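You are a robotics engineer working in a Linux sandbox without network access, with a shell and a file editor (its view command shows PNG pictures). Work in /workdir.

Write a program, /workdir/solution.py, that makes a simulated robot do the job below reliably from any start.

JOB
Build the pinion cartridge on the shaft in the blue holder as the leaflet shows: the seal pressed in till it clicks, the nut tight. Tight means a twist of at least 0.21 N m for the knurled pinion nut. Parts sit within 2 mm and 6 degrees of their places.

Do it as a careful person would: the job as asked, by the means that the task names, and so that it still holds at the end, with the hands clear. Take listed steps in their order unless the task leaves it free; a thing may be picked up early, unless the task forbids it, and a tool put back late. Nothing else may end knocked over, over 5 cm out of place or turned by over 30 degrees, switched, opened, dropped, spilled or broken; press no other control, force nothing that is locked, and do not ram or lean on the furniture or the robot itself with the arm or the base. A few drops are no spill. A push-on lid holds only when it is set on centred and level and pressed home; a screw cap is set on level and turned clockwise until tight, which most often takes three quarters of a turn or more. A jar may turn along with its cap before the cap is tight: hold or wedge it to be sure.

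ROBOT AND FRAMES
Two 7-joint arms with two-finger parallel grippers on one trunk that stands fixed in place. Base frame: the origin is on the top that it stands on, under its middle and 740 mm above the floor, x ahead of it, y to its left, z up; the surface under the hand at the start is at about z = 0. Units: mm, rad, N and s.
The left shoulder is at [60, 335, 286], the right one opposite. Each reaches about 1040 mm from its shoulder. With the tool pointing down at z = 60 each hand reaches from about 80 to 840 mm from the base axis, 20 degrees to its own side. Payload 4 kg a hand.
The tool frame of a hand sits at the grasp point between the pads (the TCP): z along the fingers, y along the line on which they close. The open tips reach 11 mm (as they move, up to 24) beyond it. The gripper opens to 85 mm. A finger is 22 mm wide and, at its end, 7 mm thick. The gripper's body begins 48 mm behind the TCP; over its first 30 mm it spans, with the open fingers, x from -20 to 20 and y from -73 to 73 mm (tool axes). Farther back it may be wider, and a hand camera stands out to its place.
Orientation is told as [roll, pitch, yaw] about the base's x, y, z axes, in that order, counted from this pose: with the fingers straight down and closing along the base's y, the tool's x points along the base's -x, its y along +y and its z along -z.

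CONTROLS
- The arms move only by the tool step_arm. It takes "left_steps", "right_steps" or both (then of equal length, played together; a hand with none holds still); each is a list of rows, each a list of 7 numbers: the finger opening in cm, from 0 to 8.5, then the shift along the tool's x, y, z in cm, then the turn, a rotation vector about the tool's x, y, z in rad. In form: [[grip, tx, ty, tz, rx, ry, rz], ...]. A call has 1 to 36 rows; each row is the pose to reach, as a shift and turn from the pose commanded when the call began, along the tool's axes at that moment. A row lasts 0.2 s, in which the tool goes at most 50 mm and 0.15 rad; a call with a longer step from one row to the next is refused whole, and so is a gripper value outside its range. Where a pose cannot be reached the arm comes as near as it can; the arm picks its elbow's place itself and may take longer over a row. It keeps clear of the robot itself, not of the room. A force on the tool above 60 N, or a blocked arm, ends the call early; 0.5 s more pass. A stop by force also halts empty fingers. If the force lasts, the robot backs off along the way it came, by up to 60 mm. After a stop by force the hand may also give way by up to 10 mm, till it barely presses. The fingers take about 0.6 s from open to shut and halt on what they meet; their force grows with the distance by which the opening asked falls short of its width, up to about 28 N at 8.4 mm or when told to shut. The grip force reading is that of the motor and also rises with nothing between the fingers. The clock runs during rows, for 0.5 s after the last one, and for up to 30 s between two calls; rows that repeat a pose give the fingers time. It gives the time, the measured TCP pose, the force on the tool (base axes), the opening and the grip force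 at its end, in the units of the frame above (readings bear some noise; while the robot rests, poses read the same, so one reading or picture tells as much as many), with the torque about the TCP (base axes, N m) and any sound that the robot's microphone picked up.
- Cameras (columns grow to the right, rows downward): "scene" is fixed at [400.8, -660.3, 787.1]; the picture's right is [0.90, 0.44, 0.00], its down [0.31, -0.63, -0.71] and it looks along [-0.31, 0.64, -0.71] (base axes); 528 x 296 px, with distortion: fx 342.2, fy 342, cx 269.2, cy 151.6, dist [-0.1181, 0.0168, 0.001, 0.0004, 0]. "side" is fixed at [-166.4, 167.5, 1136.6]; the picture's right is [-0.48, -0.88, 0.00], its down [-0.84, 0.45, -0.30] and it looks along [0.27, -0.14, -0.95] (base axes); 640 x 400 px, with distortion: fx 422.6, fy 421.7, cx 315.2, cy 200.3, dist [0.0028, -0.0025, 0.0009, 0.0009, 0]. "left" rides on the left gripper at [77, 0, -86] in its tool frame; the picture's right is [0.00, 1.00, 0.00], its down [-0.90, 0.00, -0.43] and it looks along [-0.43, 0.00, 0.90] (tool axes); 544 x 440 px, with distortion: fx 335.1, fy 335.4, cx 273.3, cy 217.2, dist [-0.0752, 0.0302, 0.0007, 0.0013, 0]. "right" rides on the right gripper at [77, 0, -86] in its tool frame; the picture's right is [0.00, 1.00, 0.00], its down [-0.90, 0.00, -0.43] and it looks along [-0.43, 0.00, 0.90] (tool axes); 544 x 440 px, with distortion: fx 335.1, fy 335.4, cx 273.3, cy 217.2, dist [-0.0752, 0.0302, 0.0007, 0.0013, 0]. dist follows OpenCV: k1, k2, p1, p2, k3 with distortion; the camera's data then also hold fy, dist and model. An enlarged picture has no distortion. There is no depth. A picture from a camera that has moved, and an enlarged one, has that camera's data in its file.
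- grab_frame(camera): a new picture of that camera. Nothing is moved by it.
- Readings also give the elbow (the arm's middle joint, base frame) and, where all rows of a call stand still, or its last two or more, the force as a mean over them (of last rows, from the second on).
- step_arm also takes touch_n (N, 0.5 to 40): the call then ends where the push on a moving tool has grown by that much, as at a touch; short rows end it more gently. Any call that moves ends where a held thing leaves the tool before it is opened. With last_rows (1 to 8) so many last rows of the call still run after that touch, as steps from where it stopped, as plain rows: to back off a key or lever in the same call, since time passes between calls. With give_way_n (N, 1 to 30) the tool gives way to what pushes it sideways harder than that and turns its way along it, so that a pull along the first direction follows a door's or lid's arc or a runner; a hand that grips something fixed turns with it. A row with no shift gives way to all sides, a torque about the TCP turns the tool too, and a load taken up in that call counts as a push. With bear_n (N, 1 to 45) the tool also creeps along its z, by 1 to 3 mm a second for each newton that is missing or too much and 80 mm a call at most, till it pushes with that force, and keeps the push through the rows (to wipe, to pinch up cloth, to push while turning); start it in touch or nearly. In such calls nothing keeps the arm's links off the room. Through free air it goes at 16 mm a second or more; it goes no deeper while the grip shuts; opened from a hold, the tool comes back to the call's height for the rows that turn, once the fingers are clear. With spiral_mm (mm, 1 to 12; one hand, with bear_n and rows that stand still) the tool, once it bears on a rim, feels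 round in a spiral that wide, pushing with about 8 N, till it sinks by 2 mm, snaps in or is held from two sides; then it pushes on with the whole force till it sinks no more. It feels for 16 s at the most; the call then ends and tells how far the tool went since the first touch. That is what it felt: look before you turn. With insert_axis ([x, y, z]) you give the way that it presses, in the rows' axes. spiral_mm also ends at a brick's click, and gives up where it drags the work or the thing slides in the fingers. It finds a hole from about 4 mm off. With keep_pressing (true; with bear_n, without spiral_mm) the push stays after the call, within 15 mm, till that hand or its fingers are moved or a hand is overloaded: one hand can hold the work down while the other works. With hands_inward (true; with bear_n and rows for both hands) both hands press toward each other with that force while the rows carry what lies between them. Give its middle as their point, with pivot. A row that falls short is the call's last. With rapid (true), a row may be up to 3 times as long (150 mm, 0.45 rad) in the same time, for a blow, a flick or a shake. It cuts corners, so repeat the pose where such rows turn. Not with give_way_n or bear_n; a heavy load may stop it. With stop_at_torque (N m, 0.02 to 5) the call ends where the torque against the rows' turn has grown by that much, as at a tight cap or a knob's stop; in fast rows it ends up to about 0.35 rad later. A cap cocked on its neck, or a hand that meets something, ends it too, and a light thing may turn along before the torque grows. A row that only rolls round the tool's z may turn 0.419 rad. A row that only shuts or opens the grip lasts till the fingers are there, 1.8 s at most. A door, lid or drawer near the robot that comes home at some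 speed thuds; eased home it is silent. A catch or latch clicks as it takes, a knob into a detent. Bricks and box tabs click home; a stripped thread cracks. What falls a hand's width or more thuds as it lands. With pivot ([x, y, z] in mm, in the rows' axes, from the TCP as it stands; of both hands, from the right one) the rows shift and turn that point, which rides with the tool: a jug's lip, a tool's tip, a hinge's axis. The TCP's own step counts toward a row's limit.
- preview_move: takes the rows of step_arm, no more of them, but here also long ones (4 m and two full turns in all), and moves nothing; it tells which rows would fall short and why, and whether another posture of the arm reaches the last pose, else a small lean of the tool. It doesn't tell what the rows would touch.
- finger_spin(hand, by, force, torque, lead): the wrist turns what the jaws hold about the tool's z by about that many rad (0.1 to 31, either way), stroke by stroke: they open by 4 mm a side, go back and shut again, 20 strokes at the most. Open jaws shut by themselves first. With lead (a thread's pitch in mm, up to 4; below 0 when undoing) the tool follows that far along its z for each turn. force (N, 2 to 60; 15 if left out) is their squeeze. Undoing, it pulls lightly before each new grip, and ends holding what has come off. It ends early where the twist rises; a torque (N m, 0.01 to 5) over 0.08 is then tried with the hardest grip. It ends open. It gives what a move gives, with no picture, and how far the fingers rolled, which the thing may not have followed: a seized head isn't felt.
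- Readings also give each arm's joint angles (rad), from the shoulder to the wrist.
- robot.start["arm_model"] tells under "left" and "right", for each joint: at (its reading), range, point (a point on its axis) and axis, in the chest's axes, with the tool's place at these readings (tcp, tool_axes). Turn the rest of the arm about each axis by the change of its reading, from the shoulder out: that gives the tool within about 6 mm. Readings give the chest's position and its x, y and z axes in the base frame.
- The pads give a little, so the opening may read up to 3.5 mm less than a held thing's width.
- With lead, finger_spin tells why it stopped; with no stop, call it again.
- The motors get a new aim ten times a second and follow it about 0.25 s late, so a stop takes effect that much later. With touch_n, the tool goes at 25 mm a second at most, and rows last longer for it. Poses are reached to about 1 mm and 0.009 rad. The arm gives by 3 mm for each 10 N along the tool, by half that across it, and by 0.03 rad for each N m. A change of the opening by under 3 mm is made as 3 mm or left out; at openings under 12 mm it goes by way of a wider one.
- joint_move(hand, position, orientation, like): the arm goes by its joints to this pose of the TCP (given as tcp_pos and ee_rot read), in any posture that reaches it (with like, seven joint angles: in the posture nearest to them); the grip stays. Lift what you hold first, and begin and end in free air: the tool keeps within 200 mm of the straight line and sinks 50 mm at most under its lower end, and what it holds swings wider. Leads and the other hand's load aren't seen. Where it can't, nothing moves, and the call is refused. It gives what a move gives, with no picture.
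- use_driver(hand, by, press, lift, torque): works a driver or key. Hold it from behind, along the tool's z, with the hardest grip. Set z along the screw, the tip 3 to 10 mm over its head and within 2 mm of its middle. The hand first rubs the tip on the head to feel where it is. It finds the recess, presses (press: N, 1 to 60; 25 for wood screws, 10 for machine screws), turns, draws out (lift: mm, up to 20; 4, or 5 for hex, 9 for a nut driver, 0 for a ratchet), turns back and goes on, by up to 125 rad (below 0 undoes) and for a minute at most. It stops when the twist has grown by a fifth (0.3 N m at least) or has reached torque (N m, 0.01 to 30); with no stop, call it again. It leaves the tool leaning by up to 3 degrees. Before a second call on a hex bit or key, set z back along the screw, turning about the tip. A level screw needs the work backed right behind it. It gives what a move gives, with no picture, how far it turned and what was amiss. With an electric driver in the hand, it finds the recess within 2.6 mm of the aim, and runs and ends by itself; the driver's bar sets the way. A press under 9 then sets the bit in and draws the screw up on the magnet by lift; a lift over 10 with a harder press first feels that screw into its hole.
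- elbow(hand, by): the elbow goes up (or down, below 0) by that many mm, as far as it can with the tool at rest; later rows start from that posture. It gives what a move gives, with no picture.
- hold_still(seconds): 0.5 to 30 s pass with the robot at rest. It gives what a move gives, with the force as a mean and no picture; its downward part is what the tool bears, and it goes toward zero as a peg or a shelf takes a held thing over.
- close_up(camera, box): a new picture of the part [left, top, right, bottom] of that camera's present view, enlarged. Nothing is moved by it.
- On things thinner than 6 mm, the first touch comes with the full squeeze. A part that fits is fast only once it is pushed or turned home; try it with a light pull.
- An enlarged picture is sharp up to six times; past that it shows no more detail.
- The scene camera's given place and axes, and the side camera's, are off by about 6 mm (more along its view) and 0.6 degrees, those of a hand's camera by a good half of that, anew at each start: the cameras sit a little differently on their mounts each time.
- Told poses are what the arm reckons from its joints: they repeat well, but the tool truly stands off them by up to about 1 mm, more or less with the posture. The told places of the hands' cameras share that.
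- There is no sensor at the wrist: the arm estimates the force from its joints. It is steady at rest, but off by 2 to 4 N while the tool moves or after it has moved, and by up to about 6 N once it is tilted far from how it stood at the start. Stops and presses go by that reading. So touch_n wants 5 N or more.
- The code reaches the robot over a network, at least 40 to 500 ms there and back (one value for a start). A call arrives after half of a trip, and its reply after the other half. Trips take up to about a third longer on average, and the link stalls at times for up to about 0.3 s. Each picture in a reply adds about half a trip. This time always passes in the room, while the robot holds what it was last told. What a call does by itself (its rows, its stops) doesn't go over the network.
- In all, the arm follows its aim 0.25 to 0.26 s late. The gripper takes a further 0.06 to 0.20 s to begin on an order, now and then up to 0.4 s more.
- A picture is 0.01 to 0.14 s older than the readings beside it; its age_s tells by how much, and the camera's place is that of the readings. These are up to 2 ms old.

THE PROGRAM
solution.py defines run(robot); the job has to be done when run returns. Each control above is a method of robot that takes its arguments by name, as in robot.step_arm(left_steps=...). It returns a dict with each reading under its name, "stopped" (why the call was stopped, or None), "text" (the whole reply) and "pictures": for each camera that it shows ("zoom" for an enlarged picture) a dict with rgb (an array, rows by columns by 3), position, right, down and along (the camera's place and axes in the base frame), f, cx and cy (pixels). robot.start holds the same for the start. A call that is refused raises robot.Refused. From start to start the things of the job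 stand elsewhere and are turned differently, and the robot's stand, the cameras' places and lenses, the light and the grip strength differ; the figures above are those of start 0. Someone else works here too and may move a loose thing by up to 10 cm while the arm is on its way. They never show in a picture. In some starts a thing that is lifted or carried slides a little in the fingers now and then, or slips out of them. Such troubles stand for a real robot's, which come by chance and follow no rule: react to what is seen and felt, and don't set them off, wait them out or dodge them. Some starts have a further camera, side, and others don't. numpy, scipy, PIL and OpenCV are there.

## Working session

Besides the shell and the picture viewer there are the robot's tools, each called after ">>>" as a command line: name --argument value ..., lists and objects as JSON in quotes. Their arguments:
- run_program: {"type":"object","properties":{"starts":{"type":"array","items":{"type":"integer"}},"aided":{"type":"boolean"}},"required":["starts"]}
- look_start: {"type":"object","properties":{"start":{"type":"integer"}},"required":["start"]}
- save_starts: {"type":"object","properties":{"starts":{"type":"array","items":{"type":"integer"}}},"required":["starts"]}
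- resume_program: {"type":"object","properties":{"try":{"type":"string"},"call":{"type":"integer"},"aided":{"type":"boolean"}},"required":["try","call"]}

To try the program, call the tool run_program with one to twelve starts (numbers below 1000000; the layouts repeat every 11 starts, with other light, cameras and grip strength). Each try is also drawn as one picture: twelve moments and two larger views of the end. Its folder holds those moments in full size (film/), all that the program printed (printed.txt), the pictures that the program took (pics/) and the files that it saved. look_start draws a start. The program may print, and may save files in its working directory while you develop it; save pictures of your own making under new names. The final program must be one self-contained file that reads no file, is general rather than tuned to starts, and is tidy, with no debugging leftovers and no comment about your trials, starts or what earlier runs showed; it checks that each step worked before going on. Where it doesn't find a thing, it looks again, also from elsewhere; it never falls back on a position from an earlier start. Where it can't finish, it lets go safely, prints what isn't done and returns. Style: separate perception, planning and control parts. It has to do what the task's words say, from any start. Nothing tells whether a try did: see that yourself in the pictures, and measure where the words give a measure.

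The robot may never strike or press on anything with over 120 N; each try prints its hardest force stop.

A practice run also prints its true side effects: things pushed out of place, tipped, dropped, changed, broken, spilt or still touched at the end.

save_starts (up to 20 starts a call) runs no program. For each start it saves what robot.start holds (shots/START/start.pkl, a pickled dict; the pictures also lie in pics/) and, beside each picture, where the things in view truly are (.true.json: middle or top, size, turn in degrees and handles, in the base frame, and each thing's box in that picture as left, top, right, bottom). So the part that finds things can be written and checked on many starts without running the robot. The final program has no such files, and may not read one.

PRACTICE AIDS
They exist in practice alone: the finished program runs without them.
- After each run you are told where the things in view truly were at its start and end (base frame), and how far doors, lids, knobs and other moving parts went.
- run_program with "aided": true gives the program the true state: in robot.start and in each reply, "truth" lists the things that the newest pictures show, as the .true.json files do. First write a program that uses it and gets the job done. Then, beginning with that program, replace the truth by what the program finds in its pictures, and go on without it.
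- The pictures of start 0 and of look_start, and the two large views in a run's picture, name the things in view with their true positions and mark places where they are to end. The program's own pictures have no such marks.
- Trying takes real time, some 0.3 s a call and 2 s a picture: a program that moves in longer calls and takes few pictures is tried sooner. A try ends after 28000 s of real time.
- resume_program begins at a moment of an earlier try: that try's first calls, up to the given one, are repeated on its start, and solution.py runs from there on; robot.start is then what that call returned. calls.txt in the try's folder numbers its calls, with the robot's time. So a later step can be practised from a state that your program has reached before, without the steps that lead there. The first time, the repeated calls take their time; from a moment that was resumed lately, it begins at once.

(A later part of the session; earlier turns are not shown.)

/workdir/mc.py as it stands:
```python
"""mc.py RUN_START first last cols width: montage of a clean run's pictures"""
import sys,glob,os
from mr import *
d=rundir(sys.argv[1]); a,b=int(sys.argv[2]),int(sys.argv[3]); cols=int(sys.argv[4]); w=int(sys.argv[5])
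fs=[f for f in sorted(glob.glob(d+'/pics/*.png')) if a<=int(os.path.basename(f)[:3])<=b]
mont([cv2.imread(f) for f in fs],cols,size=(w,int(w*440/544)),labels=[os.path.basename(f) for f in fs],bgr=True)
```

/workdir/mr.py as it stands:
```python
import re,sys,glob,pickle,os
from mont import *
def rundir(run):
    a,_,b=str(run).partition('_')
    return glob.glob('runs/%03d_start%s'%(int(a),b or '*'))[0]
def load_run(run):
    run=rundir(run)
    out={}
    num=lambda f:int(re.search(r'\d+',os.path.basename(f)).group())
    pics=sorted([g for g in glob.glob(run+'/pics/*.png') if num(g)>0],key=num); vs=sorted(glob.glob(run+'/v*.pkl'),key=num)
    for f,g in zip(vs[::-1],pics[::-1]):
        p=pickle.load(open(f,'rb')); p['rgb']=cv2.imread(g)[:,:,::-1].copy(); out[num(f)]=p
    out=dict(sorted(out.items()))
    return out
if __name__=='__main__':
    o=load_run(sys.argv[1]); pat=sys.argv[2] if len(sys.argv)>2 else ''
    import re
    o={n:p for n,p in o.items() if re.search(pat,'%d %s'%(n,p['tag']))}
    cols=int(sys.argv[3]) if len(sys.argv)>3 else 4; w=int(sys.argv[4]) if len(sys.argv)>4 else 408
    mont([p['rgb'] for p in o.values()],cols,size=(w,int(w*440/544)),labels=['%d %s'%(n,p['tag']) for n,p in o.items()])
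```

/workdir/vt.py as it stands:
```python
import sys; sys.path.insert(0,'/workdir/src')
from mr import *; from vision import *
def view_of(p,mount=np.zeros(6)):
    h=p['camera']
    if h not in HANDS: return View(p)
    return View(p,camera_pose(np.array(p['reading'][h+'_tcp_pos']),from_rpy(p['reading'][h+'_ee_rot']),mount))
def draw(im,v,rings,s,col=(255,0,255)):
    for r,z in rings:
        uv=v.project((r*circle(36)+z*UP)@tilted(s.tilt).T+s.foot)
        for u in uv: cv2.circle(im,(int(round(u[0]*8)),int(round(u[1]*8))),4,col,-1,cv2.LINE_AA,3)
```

```bash
cd /workdir && cat src/plan.py; cat t67.py t68.py; cat runs/062_start3005/printed.txt runs/062_start3007/printed.txt
```

```text
from dataclasses import dataclass, replace
from scipy.sparse.csgraph import dijkstra
from kin import *

# Balls (x, y, z, radius) in the tool frame that enclose the wrist, the gripper's body and its cameras.
HAND_BALLS = np.array([
    (0, 0, -310, 52), (0, 0, -265, 46), (0, 0, -220, 45), (0, 0, -175, 45), (0, 0, -135, 42),
    (0, 0, -105, 38), (0, 0, -72, 24), (64, -30, -148, 24), (64, 0, -148, 26), (64, 30, -148, 24),
    (85, 0, -97, 21), (58, 0, -112, 14), (-40, 0, -100, 30)], float)
# The trunk as upright posts (x, y, radius, bottom, top) and its leaning mast as balls.
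TRUNK_POSTS = np.array([(0, 0, 52, 0, 65), (0, 0, 34, 0, 104), (44, 0, 30, 76, 104), (-42, 0, 30, 76, 104),
                        (-85, 0, 38, 76, 120)], float)
# The column under each shoulder; the robot keeps a wider berth of its front.
COLUMN_POSTS = np.array([(0, 0, 48, 0, 290), (8, 0, 51, 0, 290)], float)
MAST_BALLS = np.vstack([np.linspace((0, 0, 110, 27), (-161, 0, 715, 30), 20), (-114, 0, 818, 95)])
NO_POSTS = np.zeros((0, 5))


def hand_balls(opening, load=None):
    """The hand with its fingers at this opening, and a load (radius, depth below the tips) if any."""
    half, tip = opening / 2, tip_reach(opening)
    finger = np.array([(0, 26 + half / 2, -62, 24), (0, half + 13, tip - 46, 19)] + [
        (x, half + y, tip - z, r) for x, y, z, r in
        ((-5, 5, 20, 9), (5, 5, 20, 9), (-6.5, 3.5, 6, 6), (6.5, 3.5, 6, 6))])
    balls = [HAND_BALLS, finger, finger * [1, -1, 1, 1]]
    if load is not None:
        radius, depth = load
        balls.append([((radius - 8) * np.cos(a), (radius - 8) * np.sin(a), tip + depth - 6, 10)
                      for a in np.arange(10) * np.pi / 5])
    return np.vstack(balls)


def parked(roll):
    """Postures with the hand well above the bench, facing all ways."""
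    shapes = ((0.15, 1.65, 1.34), (-0.1, 1.45, 1.79), (0.35, 1.3, 1.49), (-0.15, 0.9, 1.9), (0.15, 0.4, 0.5))
    return np.array([(turn, a, 0, b, 0, c, np.clip(roll, -2.6, 2.6))
                     for turn in np.radians(np.arange(-160, 161, 20)) for a, b, c in shapes])


def post_gap(points, posts):
    """Distance of points (..., 3) from each upright post."""
    across = np.hypot(points[..., None, 0] - posts[:, 0], points[..., None, 1] - posts[:, 1]) - posts[:, 2]
    along = np.maximum(posts[:, 3] - points[..., None, 2], points[..., None, 2] - posts[:, 4])
    return np.hypot(np.maximum(across, 0), np.maximum(along, 0)) + np.minimum(np.maximum(across, along), 0)


def ball_gap(points, balls):
    square = (points ** 2).sum(-1)[..., None] - 2 * points @ balls[:, :3].T + (balls[:, :3] ** 2).sum(1)
    return np.sqrt(np.maximum(square, 0)) - balls[:, 3]


def checked_chain(lengths, passes):
    """The shortest chain from node 0 to node 1 whose joins all pass, or None; a join is tested when it is wanted."""
    checked = set()
    for _ in range(400):
        total, before = dijkstra(lengths, indices=0, return_predecessors=True)
        if np.isinf(total[1]):
            break
        chain = [1]
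        while chain[0]:
            chain.insert(0, before[chain[0]])
        for a, b in zip(chain, chain[1:]):
            if (a, b) not in checked and not passes(a, b):
                lengths[a, b] = lengths[b, a] = np.inf
                break
            checked.add((a, b))
        else:
            return chain
    return None


@dataclass
class Stance:
    """A way for one hand to do something: the tool's place and axes and the arm's posture at each waypoint."""
    hand: str
    yaw: float
    lean: float
    points: np.ndarray
    turns: np.ndarray
    postures: np.ndarray
    cost: float


class Planner:
    """Chooses postures and joint paths that keep clear of the robot, the work and the room."""

    def __init__(self, start):
        self.arms = {h: Kinematics(start['arm_model'][h], start['chest position']) for h in HANDS}
        self.posture = {h: np.array(start[h + '_joint angles']) for h in HANDS}
        self.fixed_posts = np.vstack([TRUNK_POSTS] + [
            COLUMN_POSTS + (*kin.shoulder[:2], 0, 0, 0) for kin in self.arms.values()])
        self.random = np.random.default_rng(0)
        self.things = NO_POSTS
        self.tower = NO_POSTS
        self.whim = 0.0          # weight of chance in the choice of stances, raised to try a step another way
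        self.missed = []         # postures to which no way was found
        self.floor = 140.0
        self.strip = np.array([0., 300.])
        self.room = np.array([[-60., -450.], [480., 450.]])
        for hand in HANDS:
            centres, radii = self.balls(hand, self.posture[hand], hand_balls(85))
            self.allow(centres[0, :, :2] - radii[:, None] - 30)
            self.allow(centres[0, :, :2] + radii[:, None] + 30)

    def allow(self, points):
        """Widen the floor area within which the arms may move."""
        points = np.vstack([self.room, points])
        self.room = np.array([points.min(0), points.max(0)])

    def admit(self, foot, radius):
        """Let the hands get at a part wherever it has come to lie, with more room the more tries have failed."""
        reach = max(radius, 25) + 10 * self.whim
        self.strip = np.array([min(self.strip[0], foot[0] - reach), max(self.strip[1], foot[0] + reach)])

    def balls(self, hand, q, shape):
        places, _, tcp, axes = self.arms[hand].forward(q)
        share = np.linspace(0, 1, 7)[:, None]
        upper = places[:, 1, None] + share * (places[:, 3] - places[:, 1])[:, None]
        fore = places[:, 3, None] + share[1:-1] * (places[:, 5] - places[:, 3])[:, None]
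        tool = tcp[:, None] + shape[:, :3] @ axes.transpose(0, 2, 1)
        radii = np.concatenate([[56, 52, 47, 47, 47, 47, 56, 50, 45, 45, 45, 48], shape[:, 3]])
        return np.concatenate([upper, fore, tool], 1), radii

    def body(self, hand, q):
        centres, radii = self.balls(hand, q, hand_balls(85))
        return np.column_stack([centres.reshape(-1, 3), np.tile(radii, len(centres))])

    def gap(self, hand, q, shape, posts, others=None, table=False):
        """Least clearance of each posture; others are further balls, such as the other arm."""
        centres, radii = self.balls(hand, q, shape)
        other = self.arms[HANDS[hand == 'left']]
        balls = np.vstack([MAST_BALLS, (*other.shoulder, 58)] + ([] if others is None else [others]))
        gaps = np.minimum(ball_gap(centres, balls).min(-1), (self.room[1] - centres[..., :2]).min(-1))
        gaps = np.minimum(gaps, (centres[..., :2] - self.room[0]).min(-1))
        # The leaflet's stand may rise beyond the parts, on either side of the bench.
        beyond = np.maximum(centres[..., 0] - self.strip[1], self.strip[0] - centres[..., 0])
        gaps = np.minimum(gaps, np.maximum(0.45 * centres[..., 2] - 0.89 * beyond, centres[..., 2] - 270))
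        low = slice(7, None)
        gaps[:, low] = np.minimum(gaps[:, low], post_gap(centres[:, low], np.vstack([self.fixed_posts, posts])).min(-1))
        own = np.linalg.norm(centres[:, 12:, None] - centres[:, None, :5], axis=-1) - radii[:5]
        gaps[:, 12:] = np.minimum(gaps[:, 12:], own.min(-1))
        if table:
            gaps = np.minimum(gaps, centres[..., 2] - self.floor)
        return (gaps - radii).min(1)

    def stances(self, hand, yaws, leans, waypoints, shape, posts, penalty=None):
        """Workable stances, cheapest first; waypoints(axes, leans) gives the TCP's places and the tool's axes."""
        kin = self.arms[hand]
        yaws, leans = (a.ravel() for a in np.meshgrid(yaws, leans))
        axes = rot(yaws[:, None] * UP) @ TOOL_DOWN @ rot(leans[:, None] * [0, 1, 0])
        points, turns = waypoints(axes[:, None], leans[:, None])
        turns = np.broadcast_to(turns, points.shape + (3,))
        extra = self.whim * self.random.random(len(yaws)) + (0 if penalty is None else penalty(leans))
        pick, swivel, wrist = (a.ravel() for a in np.meshgrid(
            np.arange(len(yaws)), np.radians([0, -20, 20, -45, 45]), [0, 1]))
        reach = np.linalg.norm(points - kin.hand * turns[..., 2] - kin.shoulder, axis=-1)
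        within = ((reach > 235) & (reach < kin.upper + kin.fore + 5)).all(1)[pick]
        if not within.any():
            return []
        pick, swivel = pick[within], swivel[within]
        q = kin.seeds(points[pick, 0], turns[pick, 0], swivel, wrist[within])
        keep = kin.slack(q) > -0.03
        pick, q, cost = pick[keep], q[keep, None], (extra[pick] + 1.2 * np.abs(swivel))[keep]
        gap = np.full(len(pick), np.inf)
        for k in range(points.shape[1]):
            if not len(pick):
                return []
            step, miss = kin.solve(q[:, -1], points[pick, k], turns[pick, k], 6)
            gap = np.minimum(gap, self.gap(hand, step, shape, posts))
            keep = (miss < 0.5) & (kin.slack(step) > 0.03) & (step[:, 3] > 0.25) & (gap > 2)
            q = np.concatenate([q, step[:, None]], 1)[keep]
            pick, cost, gap = pick[keep], cost[keep], gap[keep]
        q = q[:, 1:]
        cost = (cost + 8 * np.maximum(0.25 - kin.slack(q).min(1), 0) + 4 * np.maximum(0.7 - q[:, :, 3].min(1), 0)
                + 3 * np.maximum(1 - gap / 20, 0) ** 2 + 2 * np.maximum(0.25 - np.abs(q[:, :, 1::4]).min((1, 2)), 0)
                + 0.7 * (q[:, 0, 5] < 0))
        return [Stance(hand, yaws[pick[i]], leans[pick[i]], points[pick[i]], turns[pick[i]], q[i], cost[i])
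                for i in np.argsort(cost)]

    @staticmethod
    def travel(a, b):
        change = np.abs(np.asarray(a) - b)
        return 0.3 * change.max(-1) + 0.15 * change.sum(-1)

    def misses(self, stance):
        return sum(np.abs(stance.postures[0] - posture).max() < 0.2 for posture in self.missed)

    def effort(self, stance):
        """The stance's own cost together with that of the way to it."""
        return stance.cost + 0.35 * self.travel(stance.postures[0], self.posture[stance.hand]) + 6 * self.misses(stance)

    def route(self, hand, goal, shape, posts):
        """Postures whose straight joins lead clear from the present posture to the goal, or None."""
        kin, start = self.arms[hand], self.posture[hand]
        idle = HANDS[hand == 'left']
        others = self.body(idle, self.posture[idle])

        def gap(q):
            return self.gap(hand, q, shape, posts, others, table=True)
        ends = np.array([start, goal])
        end_gaps = gap(ends)

        def passes(a, b, margin):
            line = np.linspace(a, b, int(np.abs(a - b).max() / 0.04) + 2)
            away = np.abs(line[:, None] - ends).max(-1)
            return (gap(line) >= np.minimum(margin, (end_gaps - 3 + 60 * away).min(1))).all()
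        _, _, tcp, axes = kin.forward(ends)
        raised = np.vstack([kin.solve(ends, tcp + rise * UP, axes, 6)[0] for rise in (50, 110, 200)])
        for margin, count in ((25, 0), (25, 150), (12, 500)):
            drawn = start + self.random.random((count, 1)) * (goal - start)
            drawn += self.random.normal(0, 1, (count, 7)) * self.random.uniform(0.1, 0.7, (count, 1))
            nodes = np.vstack([raised, drawn, parked(ends[:, 6].mean())[:count]])
            nodes = np.vstack([ends, nodes[(kin.slack(nodes) > 0.06) & (nodes[:, 3] > 0.25) & (gap(nodes) > margin)]])
            lengths = self.travel(nodes[:, None], nodes) + 0.2
            chain = checked_chain(lengths, lambda a, b: passes(nodes[a], nodes[b], margin))
            if chain:
                return self.split(hand, nodes[chain])
        return None

    def split(self, hand, nodes):
        """Cut the joins until the tool stays near the straight line between the ends of each."""
        legs = []
        for a, b in zip(nodes, nodes[1:]):
            tcp = self.arms[hand].forward(np.linspace(a, b, 11))[2]
            bulge = np.linalg.norm(tcp - np.linspace(tcp[0], tcp[-1], 11), axis=1).max()
            direct = bulge < 140 and tcp[:, 2].min() > min(tcp[0, 2], tcp[-1, 2]) - 30
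            legs += [b] if direct else self.split(hand, [a, (a + b) / 2, b])
        return legs

    def rests(self, hand, busy):
        """Resting postures of a hand that leave room for the other arm's postures, best first."""
        others = self.body(HANDS[hand == 'left'], busy)
        now = self.posture[hand]
        q = np.vstack([now, parked(now[6])])
        centres, radii = self.balls(hand, q, hand_balls(85))
        apart = (ball_gap(centres[:, 2:], others).min(-1) - radii[2:]).min(1)
        clear = self.gap(hand, q, hand_balls(85), np.vstack([self.things, self.tower]), table=True)
        clear[0] = np.inf
        inward = np.maximum(1 - centres[:, -1, 1] / self.arms[hand].shoulder[1], 0)
        cost = self.travel(q, now) + 6 * np.maximum(1 - apart / 110, 0) ** 2
        cost[1:] += 0.5 + inward[1:] + (centres[1:, -1, 2] > 800)
        return [q[i] for i in np.argsort(cost) if apart[i] > 12 and clear[i] > 20]
from vt import *
import json,vision,sys; vision.log=lambda *a:None
from PIL import Image
def V(d,n,kind='zoom'):
    f=glob.glob(rundir(d)+'/pics/%03d_*.json'%n)[0]
    j=json.load(open(f)); j['rgb']=np.array(Image.open(f[:-4]+'png').convert('RGB')); return View(j)
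def mid(v,z):
    h,w=v.rgb.shape[:2]; r=v.axes@[(w/2-v.lens["cx"])/v.lens["f"],(h/2-v.lens["cy"])/v.lens["f"],1]; return v.eye+r*(v.eye[2]-z)/-r[2]
if __name__=='__main__':
  for part,ns in ((SHIM,(69,73,76,80,84,87,91,119,123,126)),(SMALL_CONE,(355,358,361,368,371,374,383,394,397,400))):
    for n in ns:
        v=V('62_3005',n); c=mid(v,138+part.height)
        held=locate(v,part.rings,c-part.height*UP,8,(0,-4,4),rise=4,sway=0.05)
        tip=locate(v.through(part,held.foot),TIP_RINGS,held.foot*[1,1,0]+132*UP,3,rise=0.3)
        print(n,v.eye.round(1),np.degrees(np.arccos(-v.axes[2,2])).round(1),'held',held.foot.round(2),np.degrees(held.tilt).round(1),held.ring_match.round(2),'tip',tip.foot[:2].round(2),tip.ring_match.round(2),'miss',(tip.foot-held.foot)[:2].round(2))
from t67 import *
ways=SMALL_CONE.after_a_fall()
for n in (435,456,470,488,500,515,527):
    v=V('62_3005',n); c=candidates(v,ways); out=[]
    for f in c:
        if all(np.hypot(*(f-g)[:2])>22 for g in out): out.append(f)
    print(n,v.eye.round(0),[tuple(f[:2].round(0).astype(int).tolist()) for f in out])
for n in (436,437,442,457,462,471,472,473,481,489,490,491,492,493,494,501,509,516,521,528,529,530,536):
    v=V('62_3005',n); c=mid(v,15); o=[]
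    for w in ways:
        p,f,s=recognise(v,c,[w]); o.append('%.2f(z%.0f)'%(s,f[2]))
    print(n,c[:2].round(0),*o)
print([(w.turn,w.askew) for w in ways])
Trying to fit the brass shim: it could not be centred on the shaft.
Trying to fit the large bearing cone: the large bearing cone slipped out of the fingers.
Trying to fit the small bearing cone: it does not go down the shaft.
Trying to fit the small bearing cone: the small bearing cone slipped out of the fingers.
Trying to fit the small bearing cone: the fingers closed to 37 mm, which is not its width.
Trying to fit the small bearing cone: it is no longer where it was.
Trying to fit the small bearing cone: it is no longer where it was.
Trying to fit the small bearing cone: it is no longer where it was.
Trying to fit the small bearing cone: it is no longer where it was.
Trying to fit the small bearing cone: it is no longer where it was.
Not done: fit the small bearing cone, fit the oil slinger, fit the oil seal, press the seal in, fit the drive flange, fit the washer, fit the nut, tighten the nut.
Trying to fit the large bearing cup: the fingers met something on the way down.
Trying to fit the large bearing cup: the fingers met something on the way down.
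Trying to fit the large bearing cup: the fingers met something on the way down.
Trying to fit the large bearing cup: the fingers met something on the way down.
Trying to fit the large bearing cup: the fingers met something on the way down.
The cartridge is built.
```

```bash
cd /workdir && python3 mc.py 62_3005 340 456 6 300; python3 t67.py
```

```text
69 [103.9 -12.1 272.5] 4.4 held [125.   -22.57 144.14] [-7.6  6.3] [0.93 0.58] tip [123.9  -22.08] [0.57 0.75] miss [-1.09  0.49]
73 [103.1 -10.9 269.3] 4.4 held [124.04 -21.37 141.72] [-8.5  7.5] [0.94 0.75] tip [123.59 -21.77] [0.56 0.84] miss [-0.45 -0.4 ]
76 [102.5 -11.7 272.1] 4.4 held [123.58 -22.19 143.87] [-8.1  6.5] [0.95 0.64] tip [123.93 -22.11] [0.72 0.86] miss [0.34 0.08]
80 [102.  -10.7 272.5] 4.4 held [123.1  -21.24 144.04] [-8.2  6.2] [0.96 0.62] tip [123.84 -21.92] [0.74 0.83] miss [ 0.74 -0.67]
84 [101.6 -10.3 272.6] 4.4 held [122.73 -20.85 143.87] [-7.5  5.9] [0.95 0.55] tip [123.7  -22.17] [0.75 0.85] miss [ 0.97 -1.32]
87 [101.1 -11.3 271.9] 4.4 held [122.09 -21.88 143.55] [-7.5  5.9] [0.93 0.63] tip [123.6  -21.99] [0.7  0.84] miss [ 1.51 -0.11]
91 [102.1 -10.7 272.9] 4.4 held [123.25 -21.21 143.66] [-6.8  5.1] [0.89 0.54] tip [123.91 -22.05] [0.72 0.86] miss [ 0.66 -0.84]
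119 [102.8 -17.3 272.7] 4.7 held [122.91 -21.4  141.98] [-1.8  0.8] [0.98 0.82] tip [123.72 -21.35] [0.88 0.75] miss [0.81 0.05]
123 [103.5 -17.4 269.4] 4.7 held [123.62 -21.5  138.76] [-1.8  0.9] [0.98 0.81] tip [123.68 -21.  ] [0.94 0.82] miss [0.06 0.5 ]
126 [103.4 -17.2 269.9] 4.7 held [123.58 -21.31 139.19] [-1.8  0.8] [0.98 0.83] tip [123.78 -21.48] [0.91 0.82] miss [ 0.2  -0.18]
355 [102.4 -28.4 284.6] 4.6 held [119.27 -15.34 131.96] [-1.4  2.9] [0.88 0.8 ] tip [118.3 -16.5] [0.53 0.55] miss [-0.97 -1.16]
358 [102.3 -28.9 283.9] 4.6 held [119.19 -15.86 131.28] [-1.4  2.9] [0.9  0.82] tip [118.2  -16.43] [0.52 0.59] miss [-0.98 -0.56]
361 [102.2 -29.  283.6] 4.6 held [119.09 -15.95 130.97] [-1.4  2.9] [0.87 0.84] tip [118.16 -16.44] [0.54 0.61] miss [-0.92 -0.49]
368 [102.5 -29.5 284.8] 4.6 held [119.42 -16.5  132.28] [-1.4  2.8] [0.87 0.78] tip [118.35 -16.61] [0.54 0.64] miss [-1.08 -0.11]
371 [101.3 -28.8 283.7] 4.6 held [118.16 -15.78 131.2 ] [-1.4  2.9] [0.85 0.8 ] tip [118.03 -16.51] [0.53 0.61] miss [-0.13 -0.73]
374 [101.6 -29.1 284.2] 4.6 held [118.47 -16.05 131.64] [-1.3  2.8] [0.88 0.84] tip [118.11 -16.52] [0.54 0.59] miss [-0.36 -0.47]
383 [101.6 -30.  284.6] 4.5 held [118.35 -16.27 132.15] [-1.2  2.5] [0.85 0.81] tip [117.74 -16.84] [0.52 0.6 ] miss [-0.61 -0.57]
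394 [101.  -30.  284.4] 4.4 held [118.01 -16.01 131.99] [-0.8  2.4] [0.91 0.79] tip [117.34 -16.41] [0.56 0.64] miss [-0.68 -0.41]
397 [101.6 -30.  283.6] 4.4 held [118.65 -15.95 131.17] [-0.8  2.4] [0.9  0.79] tip [117.22 -16.45] [0.53 0.56] miss [-1.43 -0.5 ]
400 [100.6 -29.7 283.3] 4.4 held [117.64 -15.68 130.87] [-0.7  2.4] [0.87 0.82] tip [117.17 -16.44] [0.53 0.61] miss [-0.47 -0.76]
```

View /workdir/m.png

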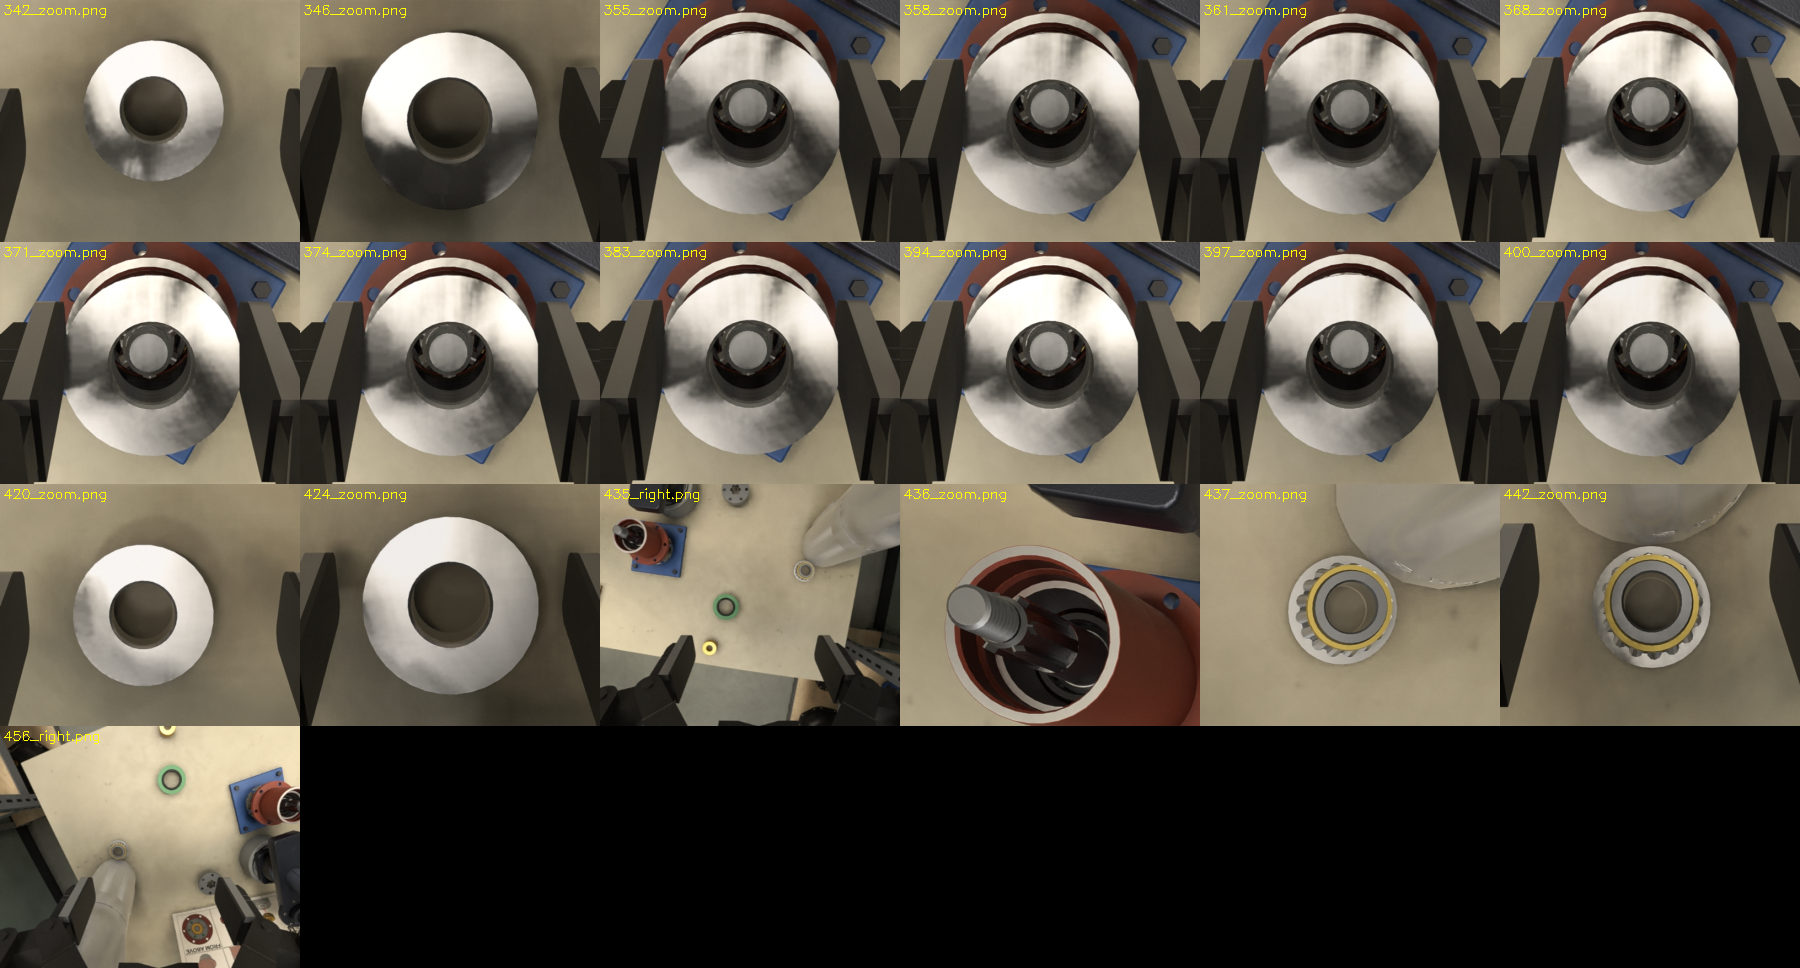

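```bash
cd /workdir && python3 t68.py; cat src/dbg.py src/exp23.py src/exp15.py build.py; grep -l "examined 112" runs/*/printed.txt | head -30
```

```text
435 [180. 195. 394.] [(91, -64), (219, 151), (122, 299), (33, -57), (310, 127), (109, 16), (0, 150), (241, 457), (306, 460)]
456 [206. 190. 386.] [(213, 143), (-133, 183), (117, 295), (-119, 165), (77, -64), (110, 12), (-23, 28), (-169, 11), (-176, -31), (-72, 49)]
470 [-63. 158. 414.] [(214, 143), (172, -46), (-84, -40), (115, 297), (-131, 197), (-126, 117), (-34, 144), (-191, 94), (-6, 124), (102, 15)]
488 [  30. -103.  394.] [(145, 13), (229, -231), (244, -177), (95, -38), (-15, -43), (291, -281), (134, -10), (152, -64), (-136, -453), (-228, -526), (321, -436), (84, -68)]
500 [-51. 195. 396.] [(209, 141), (-84, -57), (153, -77), (122, 299), (-129, 191), (-29, 146), (-150, 107), (16, 30), (310, 124)]
515 [ -14. -115.  355.] [(229, -233), (147, 13), (172, -8), (-130, -60), (19, -28), (-271, -146), (289, -94), (173, -123)]
527 [234.  -8. 405.] [(222, 143), (92, -12), (232, -232), (-83, -53), (313, 116), (240, -178), (362, -260), (-15, 137)]
436 [ 90. -66.] -0.12(z-1) -0.01(z-1) -0.21(z8) -0.12(z3) 0.33(z0)
437 [122. 299.] 0.19(z-7) 0.76(z-6) -0.18(z-6) 0.68(z-3) 0.64(z0)
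442 [123. 299.] 0.25(z-9) 0.72(z-6) 0.25(z11) 0.51(z3) 0.56(z0)
457 [-134.  182.] -0.01(z5) -0.23(z-1) -0.17(z10) -0.06(z5) 0.62(z0)
462 [-133.  186.] -0.06(z-2) -0.06(z-3) -0.15(z7) -0.13(z2) 0.11(z0)
471 [174. -46.] -0.05(z0) -0.03(z1) -0.20(z9) -0.14(z5) 0.33(z0)
472 [153. -65.] -0.10(z-2) -0.05(z1) -0.15(z-1) -0.19(z8) 0.32(z0)
473 [-86. -42.] -0.08(z-5) 0.05(z2) -0.17(z9) -0.12(z5) 0.62(z0)
481 [-84. -50.] -0.19(z-1) -0.16(z-3) -0.33(z8) -0.28(z9) 0.31(z0)
489 [-15. -43.] -0.18(z-0) -0.10(z-1) -0.29(z8) -0.21(z7) 0.47(z0)
490 [ 293. -283.] -0.20(z0) -0.16(z-3) -0.35(z6) -0.29(z8) 0.22(z0)
491 [ 210. -263.] -0.19(z-1) -0.15(z4) -0.26(z5) -0.25(z8) 0.43(z0)
492 [154. -63.] -0.17(z1) -0.13(z-3) -0.30(z9) -0.21(z5) 0.38(z0)
493 [-137. -452.] -0.20(z3) -0.14(z1) -0.35(z13) -0.26(z7) 0.28(z0)
494 [ 320. -434.] -0.25(z0) -0.19(z0) -0.38(z7) -0.28(z7) 0.30(z0)
501 [-82. -51.] -0.07(z1) -0.04(z-1) -0.17(z5) -0.17(z6) 0.61(z0)
509 [-85. -66.] -0.25(z0) -0.19(z1) -0.39(z9) -0.31(z6) 0.33(z0)
516 [147.  12.] -0.06(z1) -0.02(z-4) -0.19(z11) -0.08(z4) 0.63(z0)
521 [147.  14.] -0.19(z-3) -0.14(z1) -0.33(z10) -0.21(z7) 0.11(z0)
528 [-82. -53.] -0.16(z1) -0.13(z-1) -0.33(z13) -0.26(z10) 0.47(z0)
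529 [ 362. -261.] -0.20(z-2) -0.15(z-3) -0.29(z5) -0.24(z8) 0.32(z0)
530 [ 74. -11.] -0.06(z-1) -0.03(z-2) -0.24(z8) -0.17(z10) 0.64(z0)
536 [90. -7.] -0.11(z-1) -0.38(z2) -0.53(z7) -0.51(z9) 0.22(z0)
[(0.0, False), (112, False), (0.0, True), (112, True), (75, False)]
import pickle
import time
import re
import os
import sys
import traceback
from control import *
LOG = open('log.txt', 'a', buffering=1)
RESUME = None
NAMES = dict(zip(LEAFLET_ORDER, ['brass depth shim', 'large bearing cone', 'large bearing cup', 'black spacer sleeve', 'red bearing cage', 'small bearing cup', 'small bearing cone', 'black oil slinger', 'green oil seal', 'splined drive flange', 'pinion washer', 'knurled pinion nut']))


def log(*a):
    print(*[np.round(x, 3 if x.size == 6 else 2).tolist() if isinstance(x, np.ndarray) else (round(float(x), 3) if isinstance(x, (float, np.floating)) else x) for x in a], file=LOG)


def caller_tag():
    f, names, part = sys._getframe(2), [], None
    while f:
        if f.f_code.co_name not in ('picture', 'look'):
            names.append(f.f_code.co_name)
        if part is None and f.f_code.co_name != 'scan' and isinstance(f.f_locals.get('part'), Part):
            part = f.f_locals['part']
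        f = f.f_back
    return names[0] + (' ' + part.name if part else '')


class Spy:
    """Logs every call."""
    def __init__(self, robot):
        self.r, self.start, self.Refused, self.truth, self.n, self.last = robot, robot.start, robot.Refused, {}, 0, robot.start
        self.note(robot.start)

    def note(self, r):
        for t in r.get('truth') or []:
            self.truth[t['name']] = t

    def __getattr__(self, name):
        def f(**k):
            self.n += 1
            try:
                r = getattr(self.r, name)(**k)
            except self.Refused as e:
                log(self.n, name, 'REFUSED', e)
                raise
            self.note(r)
            if 'left_tcp_pos' in r:
                self.last = r
                h = k.get('hand') or ('left' if 'left_steps' in k else 'right')
                o = {a: b for a, b in k.items() if not a.endswith('_steps') and a not in ('hand', 'position', 'orientation', 'like')}
                snd = [l for l in r['text'].split('\n') if not re.match(r'(left|right|time_s|chest|truth)', l)]
                log('  ', self.n, name, h, o or '', 't', r['time_s'], r[h + '_tcp_pos'], r[h + '_ee_rot'], 'F', r[h + '_ft_force'], 'w', r[h + '_gripper_width'], r[h + '_grip_force'], ' | '.join(snd)[:400])
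            else:
                tag = caller_tag()
                for cam, p in r.get('pictures', {}).items():
                    p = dict(p, tag=tag, camera=k['camera'], truth=r.get('truth'), reading={a: b for a, b in self.last.items() if a.startswith(('left', 'right', 'time'))})
                    p['rgb'] = None
                    pickle.dump(p, open(f'v{self.n:03d}.pkl', 'wb'))
                    t = [t for t in r.get('truth') or [] for q, n in NAMES.items() if n == t['name'] and tag.endswith(' ' + q.name)]
                    log('  ', self.n, name, k, tag)
                    if t:
                        log('    truth', self.n, [t[0][a] for a in ('centre', 'yaw', 'tilt', 'foot_top_z')])
            return r
        return f


def spy(robot):
    if RESUME:
        ck = pickle.load(open(RESUME, 'rb'))
        robot.start = {**ck['start'], **{k: v for k, v in robot.start.items() if k != 'pictures'}}
    return Spy(robot)


def checkpoint(job, robot, steps):
    b = job.bench
    named = lambda d: {p.name: f for p, f in d.items()}
    k = 16 - len(steps)
    pickle.dump(dict(n=robot.n, left=len(steps) - 1, start=robot.start, tip=b.tip, mouth=b.mouth, phase=b.phase, hy=b.holder_yaw, places=named(b.places), first=named(b.first_places), last=named(b.last_places), fitted=[p.name for p in b.fitted], mounts=job.scout.mounts, room=job.planner.room, strip=job.planner.strip), open(f'ck_{k}.pk', 'wb'))
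    log('===== DONE', steps[0][0], 'ck', k, 'call', robot.n, 't', robot.last['time_s'], 'cpu', round(time.process_time()))


def resume(job, robot, steps):
    if not RESUME:
        return steps
    ck, b, pl = pickle.load(open(RESUME, 'rb')), job.bench, job.planner
    robot.n = ck['n']
    by = {p.name: p for p in LEAFLET_ORDER}
    b.tip, b.phase, b.holder_yaw = ck['tip'], ck['phase'], ck['hy']
    b.places, b.first_places, b.last_places = ({by[n]: f for n, f in ck[k].items()} for k in ('places', 'first', 'last'))
    b.mouth = ck.get('mouth', b.mouth)
    b.fitted = [by[n] for n in ck['fitted']]
    b.close_survey()
    job.scout.mounts, pl.room, pl.strip, pl.floor = ck['mounts'], ck['room'], ck['strip'], 0
    b.update()
    return steps[-ck['left']:]


def nut_truth(job):
    r = job.scout.robot
    if not r.truth:
        return ''
    r.grab_frame(camera=min(job.arms.values(), key=lambda a: np.linalg.norm(a.tcp - job.bench.tip)).hand)
    return [r.truth[n][k] for n, k in ((NAMES[NUT], 'yaw'), (NAMES[NUT], 'foot_top_z'), ('pinion shaft', 'yaw'))]
def run(robot):
    robot = spy(robot)
    job = Job(robot)
    steps = resume(job, robot, list(job.steps()))
    job.bench.forget(SMALL_CUP)
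    job.bench.dropped.add(SMALL_CUP)
    job.bench.last_places[SMALL_CUP] = np.array([200., 130, 100])
    for _ in range(4):
        if job.persist(*steps[0]):
            checkpoint(job, robot, steps)
        del steps[0]
def run(robot):
    robot = spy(robot)
    job = Job(robot)
    steps = resume(job, robot, list(job.steps()))
    for _ in range(2):
        if job.persist(*steps[0]):
            checkpoint(job, robot, steps)
        del steps[0]
"""python3 build.py [dbg [checkpoint [experiment]]]"""
import sys,re
HEAD = '''"""Builds the pinion cartridge on the shaft in the blue holder.

The hand cameras find the holder and the twelve parts, and are calibrated on the shaft's tip. In the leaflet's order,
each part is taken with leaning fingers, so that the camera looks down its bore, centred on the shaft by sight, felt
down to its seat and inspected. The seal is pressed till it clicks, and the nut is turned till the wrist feels the
torque. A part that has been moved or has fallen is looked for, set upright if need be, and fetched again.

Units are mm, rad and N, in the robot's base frame, unless a name or a comment says otherwise.
"""
from contextlib import suppress
from copy import copy
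from dataclasses import dataclass, replace
from functools import partial

import cv2
import numpy as np
from scipy.ndimage import gaussian_filter1d
from scipy.optimize import least_squares
from scipy.sparse.csgraph import dijkstra
from scipy.spatial import Delaunay
from scipy.spatial.transform import Rotation
'''
TITLES = dict(kin='Models: the robot', parts='Models: the parts', vision='Perception: reading pictures',
              plan='Planning: postures and paths', bench='Planning: the state of the bench', tactics='Planning: a stance for each step',
              control='Control: one arm', scout='Control: placing the hands and their cameras', job='Control: the job')
def build(dbg=False,resume=None,extra=()):
    names='kin parts vision plan bench tactics control'.split()+['dbg']*dbg+['scout','job']+list(extra)
    head=HEAD;body=[]
    for n in names:
        rest=[]
        for l in open(f'src/{n}.py').read().split('\n'):
            if re.match(r'from (kin|plan|control|parts|vision|scout|job|dbg|bench|tactics) import',l): continue
            if l.endswith('# dbg') and not dbg: continue
            if re.match(r'(import|from) \S+',l):
                if n not in TITLES and l+'\n' not in head: head+=l+'\n'
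            else: rest.append(l)
        text='\n'.join(rest).strip('\n')
        gap='\n\n\n' if re.match('def|class|@',text) else '\n\n'
        body.append((('# ---- %s '%TITLES[n]).ljust(120,'-')+gap if n in TITLES else '')+text)
    t=head+'\n\n'+'\n\n\n'.join(body)+'\n'
    return t.replace('RESUME = None','RESUME = %r'%resume) if resume else t
if __name__=='__main__':
    a=sys.argv[1:]
    open('solution.py','w').write(build(bool(a),a[1] if len(a)>1 and a[1] else None,a[2:]))
```

```bash
cd /workdir && sed -n 365,400p runs/062_start3005/calls.txt | tr '\n' ';'; echo; for f in $(grep -l "examined 112" runs/*/printed.txt); do echo $f; grep -n -A0 -E "examined 112|TROUBLE|DONE" $f | grep -A3 "examined 112" | cut -c1-170; done | head -120
```

```text
365 684.1 s step_arm;366 685.3 s step_arm;367 687.1 s step_arm;368 690.1 s joint_move;369 691.4 s hold_still;370 691.8 s close_up;371 693.1 s step_arm;372 695.0 s step_arm;373 696.3 s hold_still;374 696.6 s close_up;375 698.2 s step_arm;376 700.4 s step_arm;377 702.6 s step_arm;378 704.4 s joint_move;379 706.0 s step_arm;380 707.4 s step_arm;381 709.3 s step_arm;382 710.9 s joint_move;383 712.3 s hold_still;384 712.6 s grab_frame;385 717.1 s close_up;386 718.6 s close_up;387 721.5 s step_arm;388 723.8 s joint_move;389 725.9 s joint_move;390 727.1 s hold_still;391 727.4 s close_up;392 730.5 s step_arm;393 737.4 s joint_move;394 742.9 s joint_move;395 744.1 s step_arm;396 746.1 s step_arm;397 747.5 s step_arm;398 749.5 s step_arm;399 751.7 s step_arm;400 753.3 s step_arm;
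```

```bash
cd /workdir && for f in $(grep -l "examined 112" runs/*/log.txt); do echo $f; grep -E "examined|TROUBLE|DONE|^settle" $f | grep -B1 -A4 "examined 112" | cut -c1-150; done | head -150; sed -n 400,410p runs/062_start3005/calls.txt | tr '\n' ';'
```

```text
runs/045_start129/log.txt
settle -3.142 1.117 0.0 [295.39, 204.52, 0.0]
examined 112 None [285.44, 212.9, -1.54] 1.058
settle -3.142 1.117 0.0 [295.39, 204.52, 0.0]
examined 0.0 None [276.43, 204.5, -0.44] 0.984
settle -0.873 0.785 0.006 [195.39, 179.52, 0.0]
examined 75 2.304 [188.81, 181.49, 0.0] 0.795
--
settle -0.175 1.117 0.122 [95.39, 179.52, 0.0]
examined 112 None [89.62, 180.83, 0.48] 1.022
settle 0.175 1.117 0.122 [95.39, 179.52, 0.0]
examined 0.0 None [106.16, 182.72, 0.65] 0.89
settle 1.571 0.785 0.419 [195.39, -145.48, 0.0]
examined 75 4.712 [191.28, -152.79, 0.0] 0.553
settle -0.349 0.785 0.01 [195.39, -145.48, 0.0]
examined 112 None [193.08, -144.44, 0.33] 1.032
settle 1.396 1.117 1.342 [195.39, -145.48, 0.0]
examined 0.0 None [201.37, -123.28, 0.06] 0.934
settle -0.175 0.785 0.0 [20.39, -145.48, 0.0]
examined 75 5.969 [27.16, -135.37, 0.0] 0.637
--
settle -0.175 1.117 0.242 [70.39, -170.48, 0.0]
examined 112 None [160.92, -184.86, 0.22] 0.949
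settle -0.175 1.117 0.906 [95.39, -170.48, 0.0]
examined 112 None [95.18, -171.84, 0.33] 0.965
settle -0.175 1.117 0.906 [95.39, -170.48, 0.0]
examined 75 2.932 [63.05, -163.35, 0.0] 0.848
TROUBLE recover the bearing cage slipped out of the fingers
examined 112 None [-0.68, -150.8, 0.24] 0.943
TROUBLE recover the bearing cage slipped out of the fingers
examined 75 4.503 [-69.67, -99.54, 0.0] 0.692
examined 75 4.503 [-69.67, -99.54, 0.0] 0.695
examined 75 4.503 [-69.44, -99.37, 0.0] 0.679
runs/046_start155/log.txt
TROUBLE fit the nut the nut slipped out of the fingers
examined 112 None [55.76, -602.17, -2.57] 1.043
settle -0.349 1.117 0.562 [54.98, -605.29, 0.0]
examined 0.0 None [79.91, -614.77, -1.64] 0.971
===== DONE fit the nut ck 14 call 513 t 802.6 cpu 77
===== DONE tighten the nut ck 15 call 572 t 1030.8 cpu 79
400 753.3 s step_arm;401 755.3 s joint_move;402 757.6 s joint_move;403 758.9 s hold_still;404 759.2 s grab_frame;405 763.8 s close_up;406 766.7 s step_arm;407 778.5 s joint_move;408 781.5 s joint_move;409 782.9 s hold_still;410 783.2 s close_up;
```

```bash
cd /workdir && grep -h "TROUBLE" runs/05[0-9]_*/log.txt runs/06*/log.txt | sed 's/TROUBLE //' | sed -E 's/^fit the (brass shim|large bearing cone|large bearing cup|spacer sleeve|bearing cage|small bearing cup|small bearing cone|oil slinger|oil seal|drive flange|washer|nut) //' | cut -c1-90 | sed -E 's/the .* slipped/X slipped/' | sort | uniq -c | sort -rn; cat runs/059_*/printed.txt runs/062_*/printed.txt | grep Trying | sed -E 's/^Trying to [^:]*: //' | sed -E 's/the .* slipped/X slipped/' | sort | uniq -c | sort -rn
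```

```text
     16 fetch no arm can get there 
     12 X slipped out of the fingers 
     10 it is no longer where it was 
      5 fit it is no longer where it was 
      4 fetch it was not found 
      3 the fingers met something on the way down 
      3 fit the left hand did not get to its aim: None 
      2 no arm can get there 
      2 fetch it is no longer where it was 
      1 the fingers closed to 29 mm, which is not its width 
      1 fetch the fingers closed to 24 mm, which is not its width 
      1 fetch X slipped out of the fingers 
     16 X slipped out of the fingers.
     13 it is no longer where it was.
      7 it was not found.
      5 the fingers met something on the way down.
      2 no arm can get there.
      2 it could not be centred on the shaft.
      1 the fingers closed to 37 mm, which is not its width.
      1 it does not go down the shaft.
```

```bash
cd /workdir && for f in runs/04[5-9]_*/log.txt runs/05*/log.txt runs/06*/log.txt; do grep -E "^recognise .* 75 |^examined 75|^survey" $f | awk -v f=$f '/^recognise/{n++} {a[NR]=$0} END{if(n){print f; for(i=1;i<=NR;i++) if(a[i] !~ /^survey/ || a[i+1] ~ /^recognise/) print "  " substr(a[i],1,110)}}'; done | head -150
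```

```text
runs/045_start129/log.txt
  survey right [205.0, 73.21, 367.69] None
  recognise [188.81, 180.83, 0.0] spacer sleeve 75 0.776 [0.8199999928474426] 0.0
  recognise [187.49, 179.51, 0.0] spacer sleeve 75 0.795 [0.8299999833106995] 0.0
  examined 75 2.304 [188.81, 181.49, 0.0] 0.795
  survey right [215.98, -83.94, 402.23] None
  recognise [384.5, 193.22, 0.0] spacer sleeve 75 0.559 [0.6000000238418579] 0.0
  examined 75 1.571 [378.55, 180.66, 0.0] 0.264
  survey right [300.14, 227.8, 375.95] None
  recognise [288.78, 479.36, 0.0] spacer sleeve 75 0.501 [0.5400000214576721] 0.0
  recognise [461.52, 431.02, 0.0] spacer sleeve 75 0.467 [0.5099999904632568] 0.0
  survey right [341.82, 103.83, 416.55] None
  recognise [125.88, -68.3, 0.0] spacer sleeve 75 0.684 [0.7200000286102295] 0.0
  recognise [122.54, -70.42, 0.0] spacer sleeve 75 0.539 [0.5799999833106995] 0.0
  survey right [216.15, -99.08, 414.55] None
  recognise [192.18, -152.79, 0.0] large bearing cup 75 0.645 [0.6800000071525574] 0.0
  recognise [192.18, -151.9, 0.0] large bearing cup 75 0.553 [0.5899999737739563] 0.0
  examined 75 4.712 [191.28, -152.79, 0.0] 0.553
  survey left [33.6, -155.34, 401.66] None
  recognise [25.49, -133.7, 0.0] bearing cage 75 0.679 [0.7200000286102295] 0.0
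  recognise [27.16, -133.7, -0.0] bearing cage 75 0.637 [0.6800000071525574] 0.0
  examined 75 5.969 [27.16, -135.37, 0.0] 0.637
  survey left [154.39, -257.34, 410.64] None
  recognise [59.71, -165.02, 0.0] bearing cage 75 0.584 [0.6200000047683716] 0.0
  recognise [61.38, -165.02, -0.0] bearing cage 75 0.848 [0.8899999856948853] 0.0
  examined 75 2.932 [63.05, -163.35, 0.0] 0.848
  survey left [95.67, -99.2, 418.59] None
  recognise [-69.67, -101.21, 0.0] bearing cage 75 0.584 [0.6200000047683716] 0.0
  recognise [-69.67, -101.21, 0.0] bearing cage 75 0.692 [0.7300000190734863] 0.0
  examined 75 4.503 [-69.67, -99.54, 0.0] 0.692
  recognise [-69.67, -99.54, 0.0] bearing cage 75 0.695 [0.7300000190734863] 0.0
  recognise [-69.67, -99.54, 0.0] bearing cage 75 0.695 [0.7300000190734863] 0.0
  examined 75 4.503 [-69.67, -99.54, 0.0] 0.695
  survey left [118.19, -167.11, 384.04] None
  recognise [-71.11, -101.03, 0.0] bearing cage 75 0.647 [0.6899999976158142] 0.0
  recognise [-71.11, -99.37, 0.0] bearing cage 75 0.679 [0.7200000286102295] 0.0
  examined 75 4.503 [-69.44, -99.37, 0.0] 0.679
  recognise [-69.44, -99.37, 0.0] bearing cage 75 0.695 [0.7300000190734863] 0.0
  recognise [-69.44, -99.37, 0.0] bearing cage 75 0.695 [0.7300000190734863] 0.0
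  examined 75 4.503 [-69.44, -99.37, 0.0] 0.695
  survey left [78.3, -31.95, 414.08] None
  recognise [-71.01, -98.3, 0.0] bearing cage 75 0.575 [0.6200000047683716] 0.0
  recognise [-71.01, -98.3, 0.0] bearing cage 75 0.7 [0.7400000095367432] 0.0
  examined 75 4.503 [-71.01, -98.3, 0.0] 0.7
  recognise [-71.01, -98.3, 0.0] bearing cage 75 0.672 [0.7099999785423279] 0.0
  recognise [-71.01, -98.3, 0.0] bearing cage 75 0.672 [0.7099999785423279] 0.0
  examined 75 4.503 [-69.34, -98.3, 0.0] 0.672
  survey left [10.09, -185.75, 403.22] None
  recognise [-71.63, -100.53, 0.0] bearing cage 75 0.746 [0.7900000214576721] 0.0
  recognise [-71.63, -100.53, -0.0] bearing cage 75 0.729 [0.7699999809265137] 0.0
  examined 75 4.503 [-69.96, -98.86, 0.0] 0.729
  recognise [-69.96, -98.86, -0.0] bearing cage 75 0.688 [0.7300000190734863] 0.0
  recognise [-69.96, -98.86, -0.0] bearing cage 75 0.688 [0.7300000190734863] 0.0
  examined 75 4.503 [-69.96, -98.86, 0.0] 0.688
  survey left [30.63, -138.78, 386.29] None
  recognise [-70.17, -103.66, 0.0] bearing cage 75 0.66 [0.699999988079071] 0.0
  recognise [-71.84, -98.66, 0.0] bearing cage 75 0.669 [0.7099999785423279] 0.0
  examined 75 4.503 [-70.17, -98.66, 0.0] 0.669
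  recognise [-70.17, -98.66, 0.0] bearing cage 75 0.688 [0.7300000190734863] 0.0
  recognise [-70.17, -98.66, 0.0] bearing cage 75 0.688 [0.7300000190734863] 0.0
  examined 75 4.503 [-70.17, -98.66, 0.0] 0.688
  survey left [106.95, -161.73, 390.81] None
  recognise [-69.63, -101.03, 0.0] bearing cage 75 0.629 [0.6700000166893005] 0.0
  recognise [-69.63, -99.36, -0.0] bearing cage 75 0.692 [0.7300000190734863] 0.0
  examined 75 4.503 [-69.63, -99.36, 0.0] 0.692
  recognise [-69.63, -99.36, -0.0] bearing cage 75 0.692 [0.7300000190734863] 0.0
  recognise [-69.63, -99.36, -0.0] bearing cage 75 0.692 [0.7300000190734863] 0.0
  examined 75 4.503 [-69.63, -99.36, 0.0] 0.692
runs/046_start152/log.txt
  survey left [104.34, -60.96, 405.51] None
  recognise [103.9, -129.73, 0.0] bearing cage 75 0.461 [0.5] 0.0
runs/048_start1010/log.txt
  survey left [298.58, -83.07, 400.65] None
  recognise [160.04, -166.5, 0.0] large bearing cone 75 0.492 [0.5299999713897705] 0.0
runs/057_start158/log.txt
  survey left [256.87, -104.42, 347.57] None
  recognise [241.71, -74.14, 0.0] spacer sleeve 75 0.54 [0.5799999833106995] 0.0
  recognise [241.61, -73.02, 0.0] spacer sleeve 75 0.532 [0.5699999928474426] 0.0
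runs/057_start159/log.txt
  survey left [173.07, 151.74, 407.22] None
  recognise [168.7, 8.18, 0.0] small bearing cup 75 0.496 [0.5400000214576721] 0.0
  survey right [123.77, -14.17, 410.1] None
  recognise [252.58, 105.16, 0.0] small bearing cup 75 0.464 [0.5] 0.0
  survey left [211.86, 129.12, 404.6] None
  recognise [170.32, 64.18, 0.0] small bearing cup 75 0.487 [0.5299999713897705] 0.0
  recognise [-34.23, 26.28, 0.0] small bearing cup 75 0.488 [0.5299999713897705] 0.0
  survey left [321.97, 122.41, 407.85] None
  recognise [58.28, 13.07, 0.0] small bearing cup 75 0.49 [0.5299999713897705] 0.0
  recognise [82.49, 11.55, 0.0] small bearing cup 75 0.472 [0.5099999904632568] 0.0
  recognise [103.71, 81.24, 0.0] small bearing cup 75 0.473 [0.5099999904632568] 0.0
  survey left [222.09, 117.37, 395.68] None
  recognise [97.19, 80.83, 0.0] small bearing cup 75 0.481 [0.5199999809265137] 0.0
  survey right [215.18, -149.13, 387.63] None
  recognise [246.99, -163.65, 0.0] small bearing cup 75 0.645 [0.6899999976158142] 0.0
  recognise [246.99, -162.03, 0.0] small bearing cup 75 0.737 [0.7799999713897705] 0.0
  examined 75 4.922 [246.99, -167.69, 0.0] 0.737
  survey left [204.51, -177.29, 364.2] None
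  recognise [252.58, 105.71, 0.0] small bearing cup 75 0.676 [0.7200000286102295] 0.0
```

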